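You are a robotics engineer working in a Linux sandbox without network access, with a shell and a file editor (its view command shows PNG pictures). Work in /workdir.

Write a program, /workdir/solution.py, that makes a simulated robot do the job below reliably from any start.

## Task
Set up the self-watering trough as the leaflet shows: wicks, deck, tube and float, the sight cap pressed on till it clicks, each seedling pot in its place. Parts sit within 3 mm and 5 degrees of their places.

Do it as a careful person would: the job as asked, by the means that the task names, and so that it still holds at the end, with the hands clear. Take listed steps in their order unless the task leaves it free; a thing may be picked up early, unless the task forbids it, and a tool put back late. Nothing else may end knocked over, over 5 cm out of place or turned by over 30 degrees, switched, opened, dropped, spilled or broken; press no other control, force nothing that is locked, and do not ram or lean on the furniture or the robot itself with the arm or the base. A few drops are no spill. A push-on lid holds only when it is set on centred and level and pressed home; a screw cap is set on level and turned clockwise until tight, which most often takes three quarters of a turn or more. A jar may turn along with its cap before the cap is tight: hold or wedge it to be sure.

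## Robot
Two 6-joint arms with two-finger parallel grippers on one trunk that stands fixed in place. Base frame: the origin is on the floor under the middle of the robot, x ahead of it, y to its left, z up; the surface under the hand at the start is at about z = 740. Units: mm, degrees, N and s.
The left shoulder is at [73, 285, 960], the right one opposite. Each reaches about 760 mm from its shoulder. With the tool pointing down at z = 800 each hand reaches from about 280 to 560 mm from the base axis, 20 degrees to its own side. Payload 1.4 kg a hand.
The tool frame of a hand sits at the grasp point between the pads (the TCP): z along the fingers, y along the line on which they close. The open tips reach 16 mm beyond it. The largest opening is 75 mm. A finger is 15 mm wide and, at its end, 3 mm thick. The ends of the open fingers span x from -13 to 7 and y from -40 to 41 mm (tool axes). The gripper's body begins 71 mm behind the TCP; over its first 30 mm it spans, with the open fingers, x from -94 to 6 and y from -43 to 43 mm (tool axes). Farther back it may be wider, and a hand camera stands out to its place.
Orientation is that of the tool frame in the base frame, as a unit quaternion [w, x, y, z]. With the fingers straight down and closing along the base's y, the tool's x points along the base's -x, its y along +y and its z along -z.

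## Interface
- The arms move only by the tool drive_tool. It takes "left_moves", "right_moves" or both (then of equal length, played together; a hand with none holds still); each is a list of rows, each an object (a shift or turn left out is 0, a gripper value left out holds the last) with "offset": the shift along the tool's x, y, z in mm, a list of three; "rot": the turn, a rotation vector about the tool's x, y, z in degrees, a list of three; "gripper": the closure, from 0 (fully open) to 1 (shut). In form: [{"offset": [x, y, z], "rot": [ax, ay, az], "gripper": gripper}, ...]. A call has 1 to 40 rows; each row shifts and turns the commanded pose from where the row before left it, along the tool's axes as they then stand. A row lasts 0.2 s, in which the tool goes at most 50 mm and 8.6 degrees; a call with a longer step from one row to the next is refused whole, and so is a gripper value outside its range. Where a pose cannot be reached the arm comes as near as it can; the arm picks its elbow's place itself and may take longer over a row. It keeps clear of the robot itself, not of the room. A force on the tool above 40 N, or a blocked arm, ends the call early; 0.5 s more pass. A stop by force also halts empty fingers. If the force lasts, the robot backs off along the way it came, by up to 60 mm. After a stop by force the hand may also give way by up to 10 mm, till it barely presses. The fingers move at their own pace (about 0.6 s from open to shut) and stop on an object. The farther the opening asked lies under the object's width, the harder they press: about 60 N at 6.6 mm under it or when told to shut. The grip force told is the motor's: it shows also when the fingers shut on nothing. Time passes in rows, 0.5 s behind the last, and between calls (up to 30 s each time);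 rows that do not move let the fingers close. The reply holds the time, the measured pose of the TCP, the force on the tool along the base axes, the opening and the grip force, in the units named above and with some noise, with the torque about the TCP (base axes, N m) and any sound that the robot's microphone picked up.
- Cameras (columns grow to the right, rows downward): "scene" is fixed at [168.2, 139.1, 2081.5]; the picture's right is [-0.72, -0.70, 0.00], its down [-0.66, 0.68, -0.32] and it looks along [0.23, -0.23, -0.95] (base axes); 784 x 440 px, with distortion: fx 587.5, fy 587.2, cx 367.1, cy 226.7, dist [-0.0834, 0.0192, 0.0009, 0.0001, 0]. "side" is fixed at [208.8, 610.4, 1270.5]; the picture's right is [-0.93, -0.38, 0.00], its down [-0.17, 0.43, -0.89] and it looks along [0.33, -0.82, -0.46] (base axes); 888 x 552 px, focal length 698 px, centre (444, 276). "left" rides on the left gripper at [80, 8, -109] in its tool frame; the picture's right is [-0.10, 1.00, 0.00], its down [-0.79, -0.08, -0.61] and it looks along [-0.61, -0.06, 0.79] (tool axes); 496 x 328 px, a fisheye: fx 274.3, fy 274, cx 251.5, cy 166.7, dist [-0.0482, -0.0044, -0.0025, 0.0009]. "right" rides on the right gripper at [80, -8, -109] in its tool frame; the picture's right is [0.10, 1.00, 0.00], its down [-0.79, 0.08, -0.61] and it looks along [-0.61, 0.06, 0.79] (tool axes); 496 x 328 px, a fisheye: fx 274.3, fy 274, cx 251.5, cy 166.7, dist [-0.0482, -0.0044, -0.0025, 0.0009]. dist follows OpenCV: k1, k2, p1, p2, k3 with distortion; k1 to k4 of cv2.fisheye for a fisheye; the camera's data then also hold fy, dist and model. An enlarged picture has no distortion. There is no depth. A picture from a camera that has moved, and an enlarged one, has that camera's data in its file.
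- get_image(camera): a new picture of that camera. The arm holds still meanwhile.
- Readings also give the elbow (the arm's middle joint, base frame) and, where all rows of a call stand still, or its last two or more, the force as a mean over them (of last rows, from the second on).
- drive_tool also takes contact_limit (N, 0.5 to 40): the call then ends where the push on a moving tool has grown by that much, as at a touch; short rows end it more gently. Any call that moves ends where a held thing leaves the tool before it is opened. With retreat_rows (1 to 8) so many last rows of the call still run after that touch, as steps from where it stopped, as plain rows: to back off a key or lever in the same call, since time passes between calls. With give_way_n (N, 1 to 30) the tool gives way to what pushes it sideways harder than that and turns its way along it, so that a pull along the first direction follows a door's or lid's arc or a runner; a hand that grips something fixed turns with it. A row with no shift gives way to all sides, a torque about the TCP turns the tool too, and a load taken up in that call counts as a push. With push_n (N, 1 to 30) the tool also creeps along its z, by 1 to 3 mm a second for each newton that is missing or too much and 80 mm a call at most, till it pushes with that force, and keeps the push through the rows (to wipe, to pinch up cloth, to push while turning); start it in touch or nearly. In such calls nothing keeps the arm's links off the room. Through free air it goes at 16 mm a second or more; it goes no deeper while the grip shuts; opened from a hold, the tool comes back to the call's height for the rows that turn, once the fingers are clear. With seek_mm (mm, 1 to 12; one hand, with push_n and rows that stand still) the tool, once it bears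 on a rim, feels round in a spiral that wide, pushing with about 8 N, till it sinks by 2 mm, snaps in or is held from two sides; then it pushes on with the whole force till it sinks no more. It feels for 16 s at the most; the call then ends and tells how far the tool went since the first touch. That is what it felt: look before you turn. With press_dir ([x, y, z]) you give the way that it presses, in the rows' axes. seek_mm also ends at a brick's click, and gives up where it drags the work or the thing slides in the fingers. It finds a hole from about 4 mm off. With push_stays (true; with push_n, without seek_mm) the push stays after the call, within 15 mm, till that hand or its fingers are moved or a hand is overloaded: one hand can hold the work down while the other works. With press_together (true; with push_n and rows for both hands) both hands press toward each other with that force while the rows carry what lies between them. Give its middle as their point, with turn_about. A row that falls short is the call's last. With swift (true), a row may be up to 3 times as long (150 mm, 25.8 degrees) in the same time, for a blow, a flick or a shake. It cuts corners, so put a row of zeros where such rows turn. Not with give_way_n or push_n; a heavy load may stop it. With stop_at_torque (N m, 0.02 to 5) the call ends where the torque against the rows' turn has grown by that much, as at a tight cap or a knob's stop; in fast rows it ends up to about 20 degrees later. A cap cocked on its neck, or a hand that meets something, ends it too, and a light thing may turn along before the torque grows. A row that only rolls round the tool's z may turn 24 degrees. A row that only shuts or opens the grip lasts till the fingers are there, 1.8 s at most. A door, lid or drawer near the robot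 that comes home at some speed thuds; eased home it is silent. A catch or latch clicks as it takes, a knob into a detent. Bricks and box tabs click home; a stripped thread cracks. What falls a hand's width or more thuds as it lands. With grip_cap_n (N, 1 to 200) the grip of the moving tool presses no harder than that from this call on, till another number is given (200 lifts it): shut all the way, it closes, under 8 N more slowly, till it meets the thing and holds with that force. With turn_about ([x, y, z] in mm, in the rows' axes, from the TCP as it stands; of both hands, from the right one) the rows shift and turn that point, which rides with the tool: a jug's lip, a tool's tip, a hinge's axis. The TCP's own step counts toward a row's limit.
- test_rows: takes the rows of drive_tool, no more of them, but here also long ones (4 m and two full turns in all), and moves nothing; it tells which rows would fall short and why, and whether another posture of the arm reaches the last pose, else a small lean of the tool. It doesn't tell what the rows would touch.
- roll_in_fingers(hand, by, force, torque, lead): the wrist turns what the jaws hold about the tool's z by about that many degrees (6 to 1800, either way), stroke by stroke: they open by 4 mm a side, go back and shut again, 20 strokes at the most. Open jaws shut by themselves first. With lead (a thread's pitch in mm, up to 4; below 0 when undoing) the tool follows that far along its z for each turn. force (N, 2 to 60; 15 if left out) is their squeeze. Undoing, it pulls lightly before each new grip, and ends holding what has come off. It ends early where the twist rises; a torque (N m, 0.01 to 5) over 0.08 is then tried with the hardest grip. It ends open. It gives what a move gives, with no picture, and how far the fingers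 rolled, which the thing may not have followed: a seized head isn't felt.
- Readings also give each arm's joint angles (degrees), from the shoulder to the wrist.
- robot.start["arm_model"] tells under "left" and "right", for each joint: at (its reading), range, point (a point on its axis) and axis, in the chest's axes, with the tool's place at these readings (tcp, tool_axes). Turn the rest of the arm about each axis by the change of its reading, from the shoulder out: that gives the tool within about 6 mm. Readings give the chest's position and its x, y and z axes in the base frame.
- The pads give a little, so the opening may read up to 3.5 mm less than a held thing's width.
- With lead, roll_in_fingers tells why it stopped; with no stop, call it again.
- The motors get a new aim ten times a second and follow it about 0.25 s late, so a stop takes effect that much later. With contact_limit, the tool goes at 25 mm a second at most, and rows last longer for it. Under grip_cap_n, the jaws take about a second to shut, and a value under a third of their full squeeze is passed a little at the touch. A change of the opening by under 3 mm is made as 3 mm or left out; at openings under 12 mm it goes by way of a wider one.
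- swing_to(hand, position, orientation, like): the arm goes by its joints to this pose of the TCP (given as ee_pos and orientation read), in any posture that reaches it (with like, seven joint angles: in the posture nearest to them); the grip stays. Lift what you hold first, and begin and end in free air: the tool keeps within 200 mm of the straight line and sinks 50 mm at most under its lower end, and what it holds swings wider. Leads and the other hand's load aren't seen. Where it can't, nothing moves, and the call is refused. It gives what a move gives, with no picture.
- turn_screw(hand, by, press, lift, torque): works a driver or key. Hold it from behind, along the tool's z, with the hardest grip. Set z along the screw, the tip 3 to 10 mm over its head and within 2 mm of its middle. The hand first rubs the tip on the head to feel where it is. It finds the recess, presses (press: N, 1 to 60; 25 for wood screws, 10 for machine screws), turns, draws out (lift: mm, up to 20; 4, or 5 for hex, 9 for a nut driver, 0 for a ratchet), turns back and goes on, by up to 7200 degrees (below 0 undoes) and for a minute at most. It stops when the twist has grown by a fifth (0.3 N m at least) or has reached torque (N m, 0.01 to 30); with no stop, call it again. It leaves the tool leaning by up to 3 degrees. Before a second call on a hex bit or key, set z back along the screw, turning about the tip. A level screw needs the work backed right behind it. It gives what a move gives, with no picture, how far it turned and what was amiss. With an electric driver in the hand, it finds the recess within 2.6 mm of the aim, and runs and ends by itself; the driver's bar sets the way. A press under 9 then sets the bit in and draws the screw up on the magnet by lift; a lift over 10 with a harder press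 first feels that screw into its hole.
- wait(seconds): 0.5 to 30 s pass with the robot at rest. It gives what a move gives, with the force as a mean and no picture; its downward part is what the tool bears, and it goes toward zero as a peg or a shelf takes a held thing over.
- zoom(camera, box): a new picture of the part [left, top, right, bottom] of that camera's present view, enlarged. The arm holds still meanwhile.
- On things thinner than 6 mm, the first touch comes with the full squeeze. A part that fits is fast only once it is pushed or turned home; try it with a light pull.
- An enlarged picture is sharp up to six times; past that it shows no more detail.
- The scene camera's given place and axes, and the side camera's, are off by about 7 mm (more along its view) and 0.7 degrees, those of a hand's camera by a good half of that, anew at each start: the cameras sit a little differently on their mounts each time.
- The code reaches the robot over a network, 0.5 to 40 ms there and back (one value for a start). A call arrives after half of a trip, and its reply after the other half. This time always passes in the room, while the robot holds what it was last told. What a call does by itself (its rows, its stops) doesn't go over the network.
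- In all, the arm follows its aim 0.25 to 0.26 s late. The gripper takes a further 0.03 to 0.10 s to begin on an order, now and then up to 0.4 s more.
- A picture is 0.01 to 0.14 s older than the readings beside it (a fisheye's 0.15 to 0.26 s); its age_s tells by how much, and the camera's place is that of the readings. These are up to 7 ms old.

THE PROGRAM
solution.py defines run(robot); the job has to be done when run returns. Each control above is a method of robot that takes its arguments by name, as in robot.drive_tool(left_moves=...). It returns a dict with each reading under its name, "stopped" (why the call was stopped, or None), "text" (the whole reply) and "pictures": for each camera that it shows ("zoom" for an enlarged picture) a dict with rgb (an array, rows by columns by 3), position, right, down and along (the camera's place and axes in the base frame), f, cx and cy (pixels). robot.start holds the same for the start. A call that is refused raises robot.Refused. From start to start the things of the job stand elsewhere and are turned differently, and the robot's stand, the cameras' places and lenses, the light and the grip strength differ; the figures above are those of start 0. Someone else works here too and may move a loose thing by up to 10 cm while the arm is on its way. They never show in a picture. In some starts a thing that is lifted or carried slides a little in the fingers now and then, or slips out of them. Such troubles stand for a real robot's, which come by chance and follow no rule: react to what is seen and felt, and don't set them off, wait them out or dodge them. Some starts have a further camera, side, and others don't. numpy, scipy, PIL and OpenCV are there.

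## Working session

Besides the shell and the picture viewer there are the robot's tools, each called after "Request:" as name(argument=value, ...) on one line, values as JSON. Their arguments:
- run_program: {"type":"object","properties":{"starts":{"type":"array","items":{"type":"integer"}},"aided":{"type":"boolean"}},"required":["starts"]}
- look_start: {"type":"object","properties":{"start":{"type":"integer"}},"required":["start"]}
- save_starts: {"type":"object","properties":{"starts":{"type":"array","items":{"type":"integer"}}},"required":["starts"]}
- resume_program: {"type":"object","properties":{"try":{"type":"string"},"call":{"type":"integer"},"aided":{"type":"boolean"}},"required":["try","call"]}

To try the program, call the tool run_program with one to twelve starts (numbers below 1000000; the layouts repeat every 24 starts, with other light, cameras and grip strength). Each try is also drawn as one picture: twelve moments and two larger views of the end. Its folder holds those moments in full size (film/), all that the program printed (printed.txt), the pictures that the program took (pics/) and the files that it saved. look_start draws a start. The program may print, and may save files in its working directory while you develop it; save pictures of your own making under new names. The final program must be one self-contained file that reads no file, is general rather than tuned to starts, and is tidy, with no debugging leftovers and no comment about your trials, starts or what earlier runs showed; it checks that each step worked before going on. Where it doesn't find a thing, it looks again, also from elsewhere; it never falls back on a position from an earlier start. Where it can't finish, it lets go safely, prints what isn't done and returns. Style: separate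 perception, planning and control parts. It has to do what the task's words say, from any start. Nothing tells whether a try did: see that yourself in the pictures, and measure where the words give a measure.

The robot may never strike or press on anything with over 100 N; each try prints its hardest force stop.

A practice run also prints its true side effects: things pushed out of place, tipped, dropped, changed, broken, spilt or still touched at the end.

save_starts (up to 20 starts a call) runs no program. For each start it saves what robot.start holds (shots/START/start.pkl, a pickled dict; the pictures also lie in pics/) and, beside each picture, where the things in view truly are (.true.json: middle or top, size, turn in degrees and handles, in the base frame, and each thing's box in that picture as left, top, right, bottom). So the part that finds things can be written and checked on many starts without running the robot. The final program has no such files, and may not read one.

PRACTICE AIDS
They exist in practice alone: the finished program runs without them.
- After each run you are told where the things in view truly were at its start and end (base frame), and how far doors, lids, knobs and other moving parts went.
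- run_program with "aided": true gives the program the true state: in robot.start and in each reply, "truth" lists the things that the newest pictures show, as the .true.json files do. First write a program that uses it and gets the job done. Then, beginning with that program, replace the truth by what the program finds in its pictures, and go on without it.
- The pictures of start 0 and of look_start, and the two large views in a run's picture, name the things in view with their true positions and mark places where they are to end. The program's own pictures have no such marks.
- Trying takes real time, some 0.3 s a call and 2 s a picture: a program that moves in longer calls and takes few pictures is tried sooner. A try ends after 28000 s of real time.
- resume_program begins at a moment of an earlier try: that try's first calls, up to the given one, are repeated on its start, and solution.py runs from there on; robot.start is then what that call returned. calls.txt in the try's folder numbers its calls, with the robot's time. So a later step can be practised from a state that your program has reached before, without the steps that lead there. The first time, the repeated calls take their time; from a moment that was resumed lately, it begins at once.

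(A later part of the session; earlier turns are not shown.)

```bash
cd /workdir; cat runs/013_start3/out.txt | cut -c1-420; python3 -c "import matplotlib; print(matplotlib.__version__)"; cat > /tmp/t.py <<'EOF'
import sys; sys.path.insert(0,'/workdir/dev')
from lib import *
ims=[]
for s in (3,5):
  L,ad=pickle.load(open(f'/workdir/runs/013_start{s}/data.pkl','rb')); arm=Arm.__new__(Arm); arm.__dict__=ad
  qc=np.array([l[1] for l in L]); qp=np.array([arm.solve(l[3])[0] for l in L]); qr=np.array([l[2] for l in L]); q0=qc[0]
  print(np.abs(qp-qr).max(0),(qp-qr).std(0))
  for j in range(6):
    im=np.full((170,900,3),255,np.uint8); k=60/[.72,.72,.96,1.8,1.8,2.4][j]/1.6
    for i,l in enumerate(L):
        x=10+i*10; cv2.circle(im,(x,int(85-k*(qc[i,j]-q0[j]))),2,(255,0,0),-1); cv2.circle(im,(x,int(85-k*(qp[i,j]-q0[j]))),2,(0,0,255),-1)
        if l[5]: cv2.circle(im,(x+4,int(85-k*(arm.solve(l[5][0])[0][j]-q0[j]))),2,(0,160,0),-1)
    cv2.putText(im,f'J{j+1} {1/k*20:.2f}deg/20px',(5,15),0,.5,(0,0,0)); cv2.line(im,(0,169),(900,169),(0,0,0)); ims.append(im)
grid([ims[i//2+6*(i%2)] for i in range(12)],2)
EOF
python3 /tmp/t.py
```

```text
264 830 22 [ 11. -15. 154.  19.   0.   1.] 21.0 every row is in reach
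264 900 22 [ 11. -24. 142.  40.   0.   1.] 33.0 every row is in reach
264 960 22 [ 11. -26. 129.  55.   0.   1.] 33.0 every row is in reach
264 900 0 [ 11.  -1. 124.  57.   0.   1.] 31.0 every row is in reach
230 860 22 [ 13. -30. 154.  33.   1.   3.] 21.0 right hand would fall short: row 1 (row 1: the arm would meet the robot's body; short by 35.0 mm and 0.0 degrees; no clear posture reaches the last pose from here; it does with the tool turned by [-27.0, -5.0, -11.0] degrees about the base axes)
300 900 22 [  9. -15. 136.  37.  -0.  -1.] 39.0 every row is in reach
300 900 50 [  9. -42. 161.  10.  -1.  -1.] 14.0 every row is in reach
[[-148.  -88.    2.  -88.  -88. -118.]
 [ 173.  118.  175.   88.   88.  118.]] [  60.  -300.   959.9] time: 110.5
left_ee_pos: [269.5, 32.6, 997.9]
left_orientation: [-0.004, 0.003, 1.0, 0.007]
left_force: [-0.9, -0.3, -0.3]
left_torque: [0.05, 0.01, 0.0]
left_finger_gap: 75.0
left_grasp_force: 0.1
left_joint angles: [46.7, 22.9, 0.0, 73.0, 85.0, 90.2, 46.4]
left_elbow: [144.0, 210.9, 1202.9]
right_ee_pos: [400.9, -257.6, 899.6]
right_orientation: [0.171, -0.087, 0.981, 0.014]
right_force: [0.6, 0.2, 0.5]
right_torque: [0.01, 0.02, 0.0]
right_finger_gap: 75.0
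right_grasp_force: 0.1
right_joint angles: [7.0, 9.6, 0.0, 112.5, 38.1, 89.0, -2.9]
right_elbow: [123.8, -292.0, 1220.1]
right joints allow a turn about the tool's z of: [120.0, -120.0]
chest position: [0.0, -0.0, 959.9]
chest axes: [[1.0, 0.0, 0.0], [0.0, 1.0, 0.0], [0.0, 0.0, 1.0]]
[0.09 0.13 0.25 0.25 0.13 0.11] [0.04 0.06 0.1  0.09 0.06 0.05]
[0.08 0.15 0.25 0.25 0.14 0.14] [0.03 0.06 0.1  0.1  0.06 0.06]Traceback (most recent call last):
  File "<string>", line 1, in <module>
    import matplotlib; print(matplotlib.__version__)
    ^^^^^^^^^^^^^^^^^
ModuleNotFoundError: No module named 'matplotlib'
```

View /workdir/v/a.png

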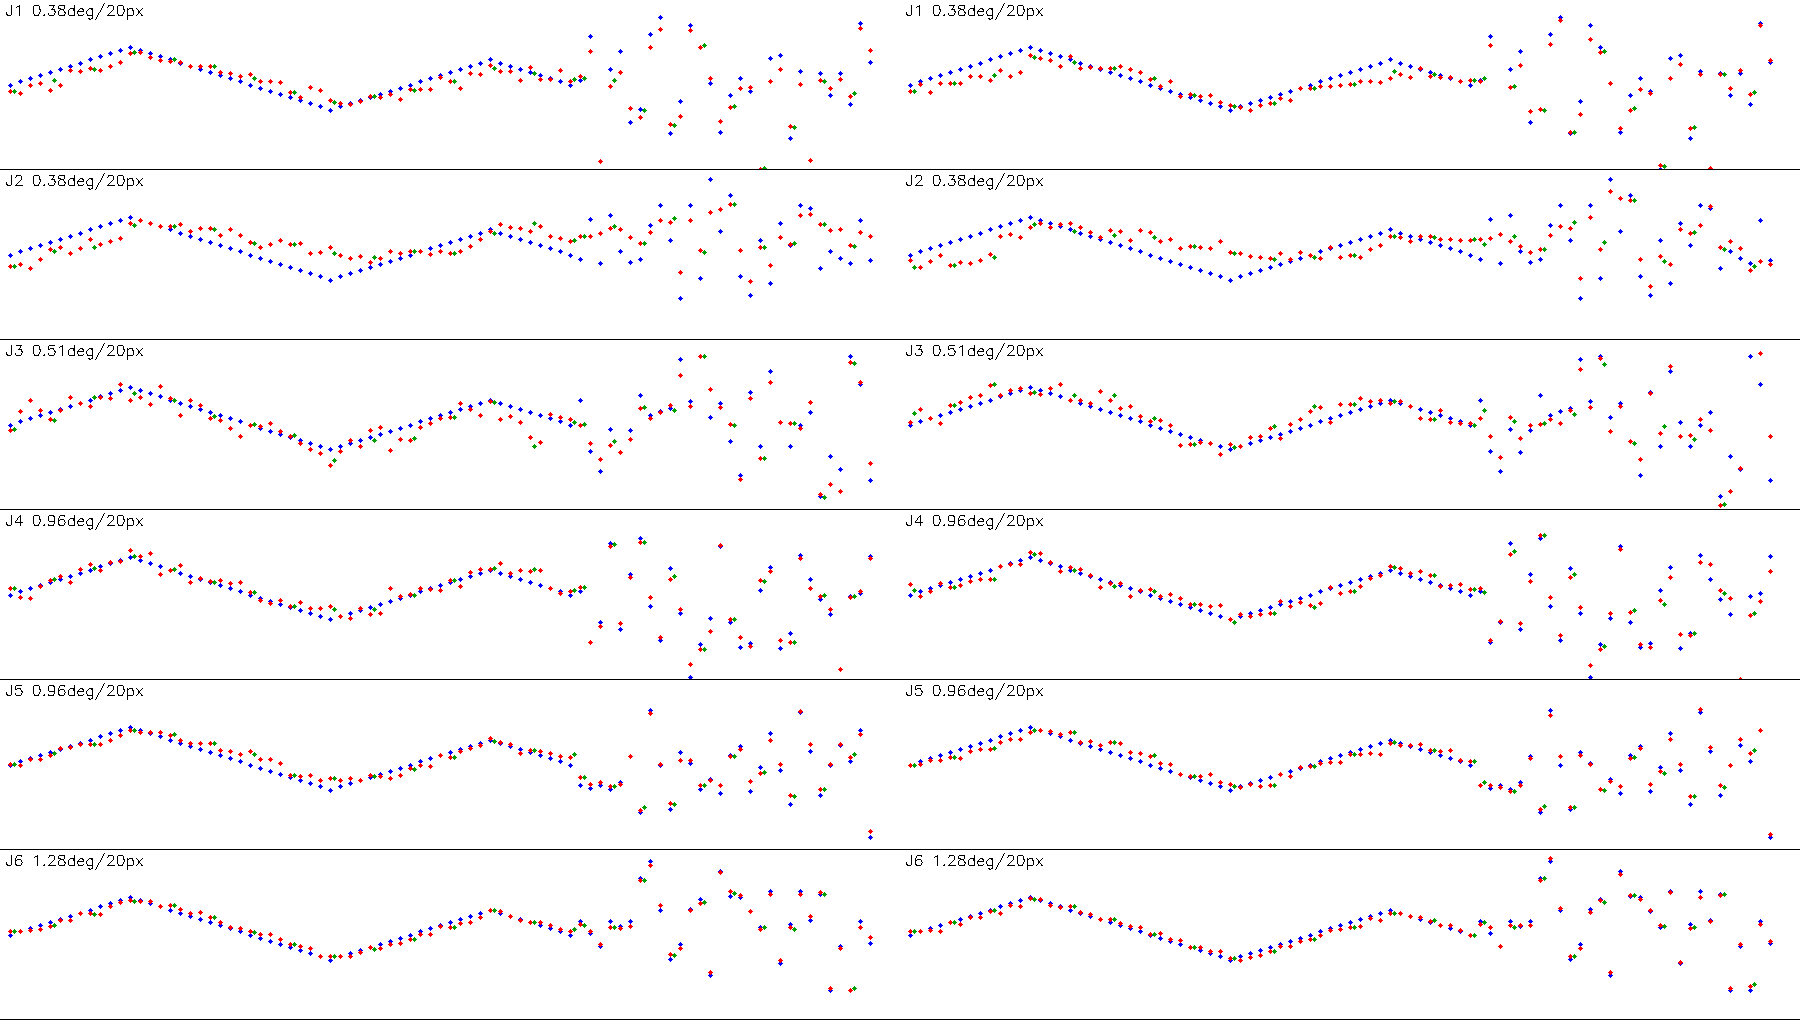

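```bash
cd /workdir; cat > /tmp/t.py <<'EOF'
import sys; sys.path.insert(0,'/workdir/dev')
from lib import *
for s in (3,):
  L,ad=pickle.load(open(f'/workdir/runs/013_start{s}/data.pkl','rb')); arm=Arm.__new__(Arm); arm.__dict__=ad
  q0=L[0][1]
  for l in L[:44]+L[57:66]:
    print(l[0],(l[1]-q0)[:3],(l[2]-l[1]),'| p',(l[3]-arm.pose(l[1]))[:3,3],'fk',(l[3]-arm.pose(l[2]))[:3,3],'' if not l[5] else f'w {(l[5][0]-l[3])[:3,3]}')
EOF
python3 /tmp/t.py; cat runs/011_start0/pics/002_zoom.json | head -c 700
```

```text
s [0. 0. 0.] [-0.13 -0.17 -0.21  0.28  0.04  0.22] | p [-0.3 -0.9  2.2] fk [-0.5   0.11 -0.  ] w [ 0.   0.  -0.1]
ramp [0.06 0.06 0.08] [-0.19 -0.23  0.21 -0.27 -0.11  0.02] | p [ 0.19 -1.35  0.78] fk [-0.38 -0.17 -0.22] 
ramp [0.12 0.12 0.16] [-0.15 -0.29  0.33 -0.42 -0.06 -0.08] | p [ 0.28 -1.    1.06] fk [-0.38  0.04  0.07] 
ramp [0.18 0.18 0.24] [-0.11 -0.25  0.05  0.03 -0.21 -0.28] | p [ 0.07 -0.84  1.53] fk [ 0.06 -0.32 -0.17] 
ramp [0.24 0.24 0.32] [-0.37 -0.21 -0.03 -0.02 -0.16 -0.18] | p [ 1.07 -2.58  1.99] fk [0.15 0.07 0.14] w [-0.3  1.5  0.3]
ramp [0.3 0.3 0.4] [-0.23 -0.17 -0.01  0.13  0.09 -0.08] | p [ 0.17 -2.72  1.24] fk [ 0.08 -0.47 -0.03] 
ramp [0.36 0.36 0.48] [-0.09 -0.33  0.21 -0.32 -0.06 -0.18] | p [ 0.77 -0.65  1.79] fk [-0.04 -0.09 -0.03] 
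ramp [0.42 0.42 0.56] [-0.15 -0.29  0.03  0.13 -0.01  0.02] | p [-0.13 -1.19  2.24] fk [0.   0.04 0.21] 
ramp [0.48 0.48 0.64] [-0.21 -0.15 -0.15  0.28 -0.26 -0.28] | p [-0.02 -0.92  2.07] fk [0.02 0.3  0.37] w [ 0.  -0.2  0.2]
ramp [0.54 0.54 0.72] [-0.27 -0.31 -0.03 -0.07 -0.41 -0.48] | p [ 1.28 -1.24  2.8 ] fk [0.24 0.   0.14] 
ramp [0.6 0.6 0.8] [-0.23 -0.27 -0.11  0.08 -0.36 -0.18] | p [ 0.99 -1.07  3.32] fk [ 0.29 -0.2   0.7 ] 
ramp [0.66 0.66 0.88] [-0.29 -0.33  0.21  0.03 -0.31 -0.08] | p [ 0.   -1.39  1.84] fk [0.47 0.25 0.37] 
ramp [0.72 0.72 0.96] [-0.15 -0.19 -0.27  0.18 -0.06 -0.18] | p [ 0.51 -0.71  2.35] fk [-0.5   0.31 -0.38] w [ 0.3  0.2 -0.4]
ramp [0.66 0.66 0.88] [ 0.01 -0.03 -0.09  0.23 -0.01  0.02] | p [ 0.   -0.09  0.74] fk [ 0.48 -0.16  0.25] 
ramp [0.6 0.6 0.8] [-0.03  0.03 -0.41  0.58  0.14  0.12] | p [-0.51 -0.77  1.02] fk [-0.18 -0.16 -0.36] 
ramp [0.54 0.54 0.72] [-0.07  0.09  0.17 -0.27  0.09  0.02] | p [ 0.38 -1.04 -1.2 ] fk [ 0.05 -0.28  0.19] 
ramp [0.48 0.48 0.64] [-0.01  0.15 -0.05  0.08  0.24  0.22] | p [-0.02 -0.72 -0.73] fk [ 0.12 -0.09  0.29] w [0.  0.3 0.2]
ramp [0.42 0.42 0.56] [-0.05  0.11 -0.27  0.33 -0.01  0.22] | p [-0.23 -0.09 -0.06] fk [-0.1   0.14 -0.28] 
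ramp [0.36 0.36 0.48] [ 0.01  0.17  0.11 -0.22  0.14  0.22] | p [ 0.47 -0.15 -1.21] fk [ 0.25 -0.06  0.55] 
ramp [0.3 0.3 0.4] [0.07 0.23 0.09 0.03 0.29 0.42] | p [-0.83 -0.22 -2.16] fk [-0.02 -0.17  0.22] 
ramp [0.24 0.24 0.32] [ 0.13  0.19 -0.03 -0.12  0.44  0.32] | p [ 0.27  0.02 -1.41] fk [-0.16 -0.14 -0.14] w [-0.1  0.  -0.1]
ramp [0.18 0.18 0.24] [ 0.09  0.25 -0.25  0.33  0.29  0.32] | p [-0.53 -0.14 -1.07] fk [-0.08 -0.25 -0.04] 
ramp [0.12 0.12 0.16] [ 0.05  0.31 -0.17  0.18  0.34  0.02] | p [-0.22 -0.1  -1.84] fk [-0.06  0.47 -0.04] 
ramp [0.06 0.06 0.08] [ 0.11  0.37 -0.49  0.53  0.49  0.22] | p [-0.41 -0.15 -1.02] fk [-0.24  0.18 -0.09] 
ramp [0. 0. 0.] [ 0.17  0.33 -0.21  0.28  0.64  0.12] | p [-0.7 -0.1 -2. ] fk [-0.27  0.28 -0.14] w [ 0.  -0.2  0.1]
ramp [-0.06 -0.06 -0.08] [ 0.03  0.29 -0.03  0.03  0.29  0.12] | p [ 0.01  0.05 -1.69] fk [0.2  0.56 0.57] 
ramp [-0.12 -0.12 -0.16] [ 0.19  0.35  0.15 -0.02  0.44  0.32] | p [-0.97  0.21 -3.58] fk [ 0.1  -0.24  0.1 ] 
ramp [-0.18 -0.18 -0.24] [0.25 0.41 0.23 0.03 0.49 0.22] | p [-1.65  0.36 -4.39] fk [ 0.1  -0.26  0.29] 
ramp [-0.24 -0.24 -0.32] [ 0.01  0.47  0.01 -0.02  0.04  0.12] | p [-0.83  0.52 -3.79] fk [-0.4   0.51  0.12] w [ 0.   0.  -0.1]
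ramp [-0.3 -0.3 -0.4] [ 0.07  0.53 -0.01  0.33  0.29  0.32] | p [-1.61 -0.22 -4.21] fk [0.2  0.05 0.5 ] 
ramp [-0.36 -0.36 -0.48] [ 0.33  0.49 -0.33  0.38  0.44  0.32] | p [-0.98  1.65 -2.63] fk [-0.22 -0.08  0.06] 
ramp [-0.42 -0.42 -0.56] [ 0.29  0.45 -0.15  0.43  0.39  0.02] | p [-1.45  1.62 -3.36] fk [0.22 0.47 0.07] 
ramp [-0.48 -0.48 -0.64] [ 0.15  0.61 -0.37  0.58  0.44  0.22] | p [-1.32 -0.11 -3.69] fk [-0.1  -0.13  0.03] w [ 0.1 -0.2  0.3]
ramp [-0.42 -0.42 -0.56] [ 0.09  0.45 -0.25  0.03  0.39  0.02] | p [ 0.15 -0.18 -2.76] fk [-0.54  0.03 -0.36] 
ramp [-0.36 -0.36 -0.48] [-0.07  0.29  0.17 -0.32  0.14 -0.18] | p [ 0.32 -0.85 -2.63] fk [-0.11  0.22  0.35] 
ramp [-0.3 -0.3 -0.4] [-0.03  0.23 -0.11  0.03 -0.01 -0.08] | p [ 0.19 -0.32 -1.41] fk [-0.04 -0.08 -0.07] 
ramp [-0.24 -0.24 -0.32] [ 0.01  0.17  0.01 -0.22  0.04 -0.08] | p [ 0.47  0.02 -1.39] fk [-0.24 -0.02 -0.17] w [0.  0.  0.3]
ramp [-0.18 -0.18 -0.24] [-0.05  0.11  0.23 -0.47 -0.11 -0.28] | p [ 0.85 -0.34 -1.39] fk [ 0.06 -0.16  0.26] 
ramp [-0.12 -0.12 -0.16] [-0.01  0.25 -0.55  0.58 -0.26 -0.18] | p [-0.27  0.21  0.52] fk [-0.16 -0.34  0.21] 
ramp [-0.06 -0.06 -0.08] [-0.27  0.09 -0.33  0.13 -0.31 -0.28] | p [ 1.11 -0.95  0.71] fk [-0.09  0.47 -0.19] 
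ramp [0. 0. 0.] [-0.03  0.03 -0.31 -0.02 -0.06 -0.18] | p [ 1.7 -0.1  1.5] fk [ 0.14 -0.16  0.06] w [ 0.  -0.2 -0.2]
ramp [0.06 0.06 0.08] [-0.09  0.07 -0.29  0.23 -0.11 -0.08] | p [ 0.19 -0.75  0.58] fk [-0.26 -0.34 -0.15] 
ramp [0.12 0.12 0.16] [-0.15  0.01 -0.27 -0.02 -0.36 -0.28] | p [ 1.08 -0.9   1.56] fk [-0.35 -0.71  0.18] 
ramp [0.18 0.18 0.24] [-0.11 -0.15 -0.05 -0.27 -0.01 -0.18] | p [ 1.47 -0.14  1.53] fk [-0.21  0.61 -0.22] 
rand [ 0.09 -0.1   0.61] [ 0.08  0.43 -0.53  0.09  0.41 -0.15] | p [ 1.9  -0.27 -0.59] fk [0.12 0.03 0.17] w [ 0.  -0.3  0. ]
rand [ 0.94  0.68 -0.68] [-0.27 -0.25  0.06  0.15  0.26  0.12] | p [-0.06 -3.06  1.63] fk [ 0.06 -0.01  0.12] 
rand [-1.67 -0.16 -1.2 ] [ 0.15  0.59  0.39 -0.21  0.12  0.18] | p [-1.49  1.21 -6.38] fk [0.16 0.36 0.45] 
rand [ 0.3   0.75 -0.12] [-0.32 -0.32 -0.29 -0.18  0.14 -0.42] | p [ 3.24 -2.98  4.11] fk [ 0.16 -0.03 -0.07] w [-1.   0.8 -1. ]
rand [ 0.65  0.07 -0.71] [-0.38  0.37  0.1   0.24 -0.13 -0.11] | p [-1.11 -3.66 -3.93] fk [ 0.14 -0.44 -0.04] 
rand [-0.73 -0.15 -0.15] [ 0.2   0.48 -0.26 -0.1  -0.04 -0.23] | p [ 0.76  2.13 -2.72] fk [-0.11  0.34 -0.29] 
rand [-0.47 -0.09  0.75] [-0.16  0.43 -0.46 -0.11  0.11 -0.11] | p [ 2.07 -1.31 -0.66] fk [-0.42  0.01  0.25] w [-0.1  0.6 -0.2]
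rand [0.97 0.56 0.25] [-0.2  -0.13  0.04  0.34 -0.08 -0.28] | p [-0.99 -2.17  1.1 ] fk [ 0.15 -0.3   0.6 ] 
rand [1.3  0.95 0.34] [-0.22 -0.21 -0.15  0.25 -0.05  0.24] | p [ 0.22 -1.82  2.42] fk [-0.05 -0.25  0.1 ] 
{"position": [192.1, 24.1, 1084.5], "right": [0.1009, 0.9949, 0.0015], "down": [0.7831, -0.0803, 0.6166], "along": [0.6136, -0.061, -0.7873], "f": 573.6, "cx": 238.4, "cy": 226.1, "age_s": 0.211}
```

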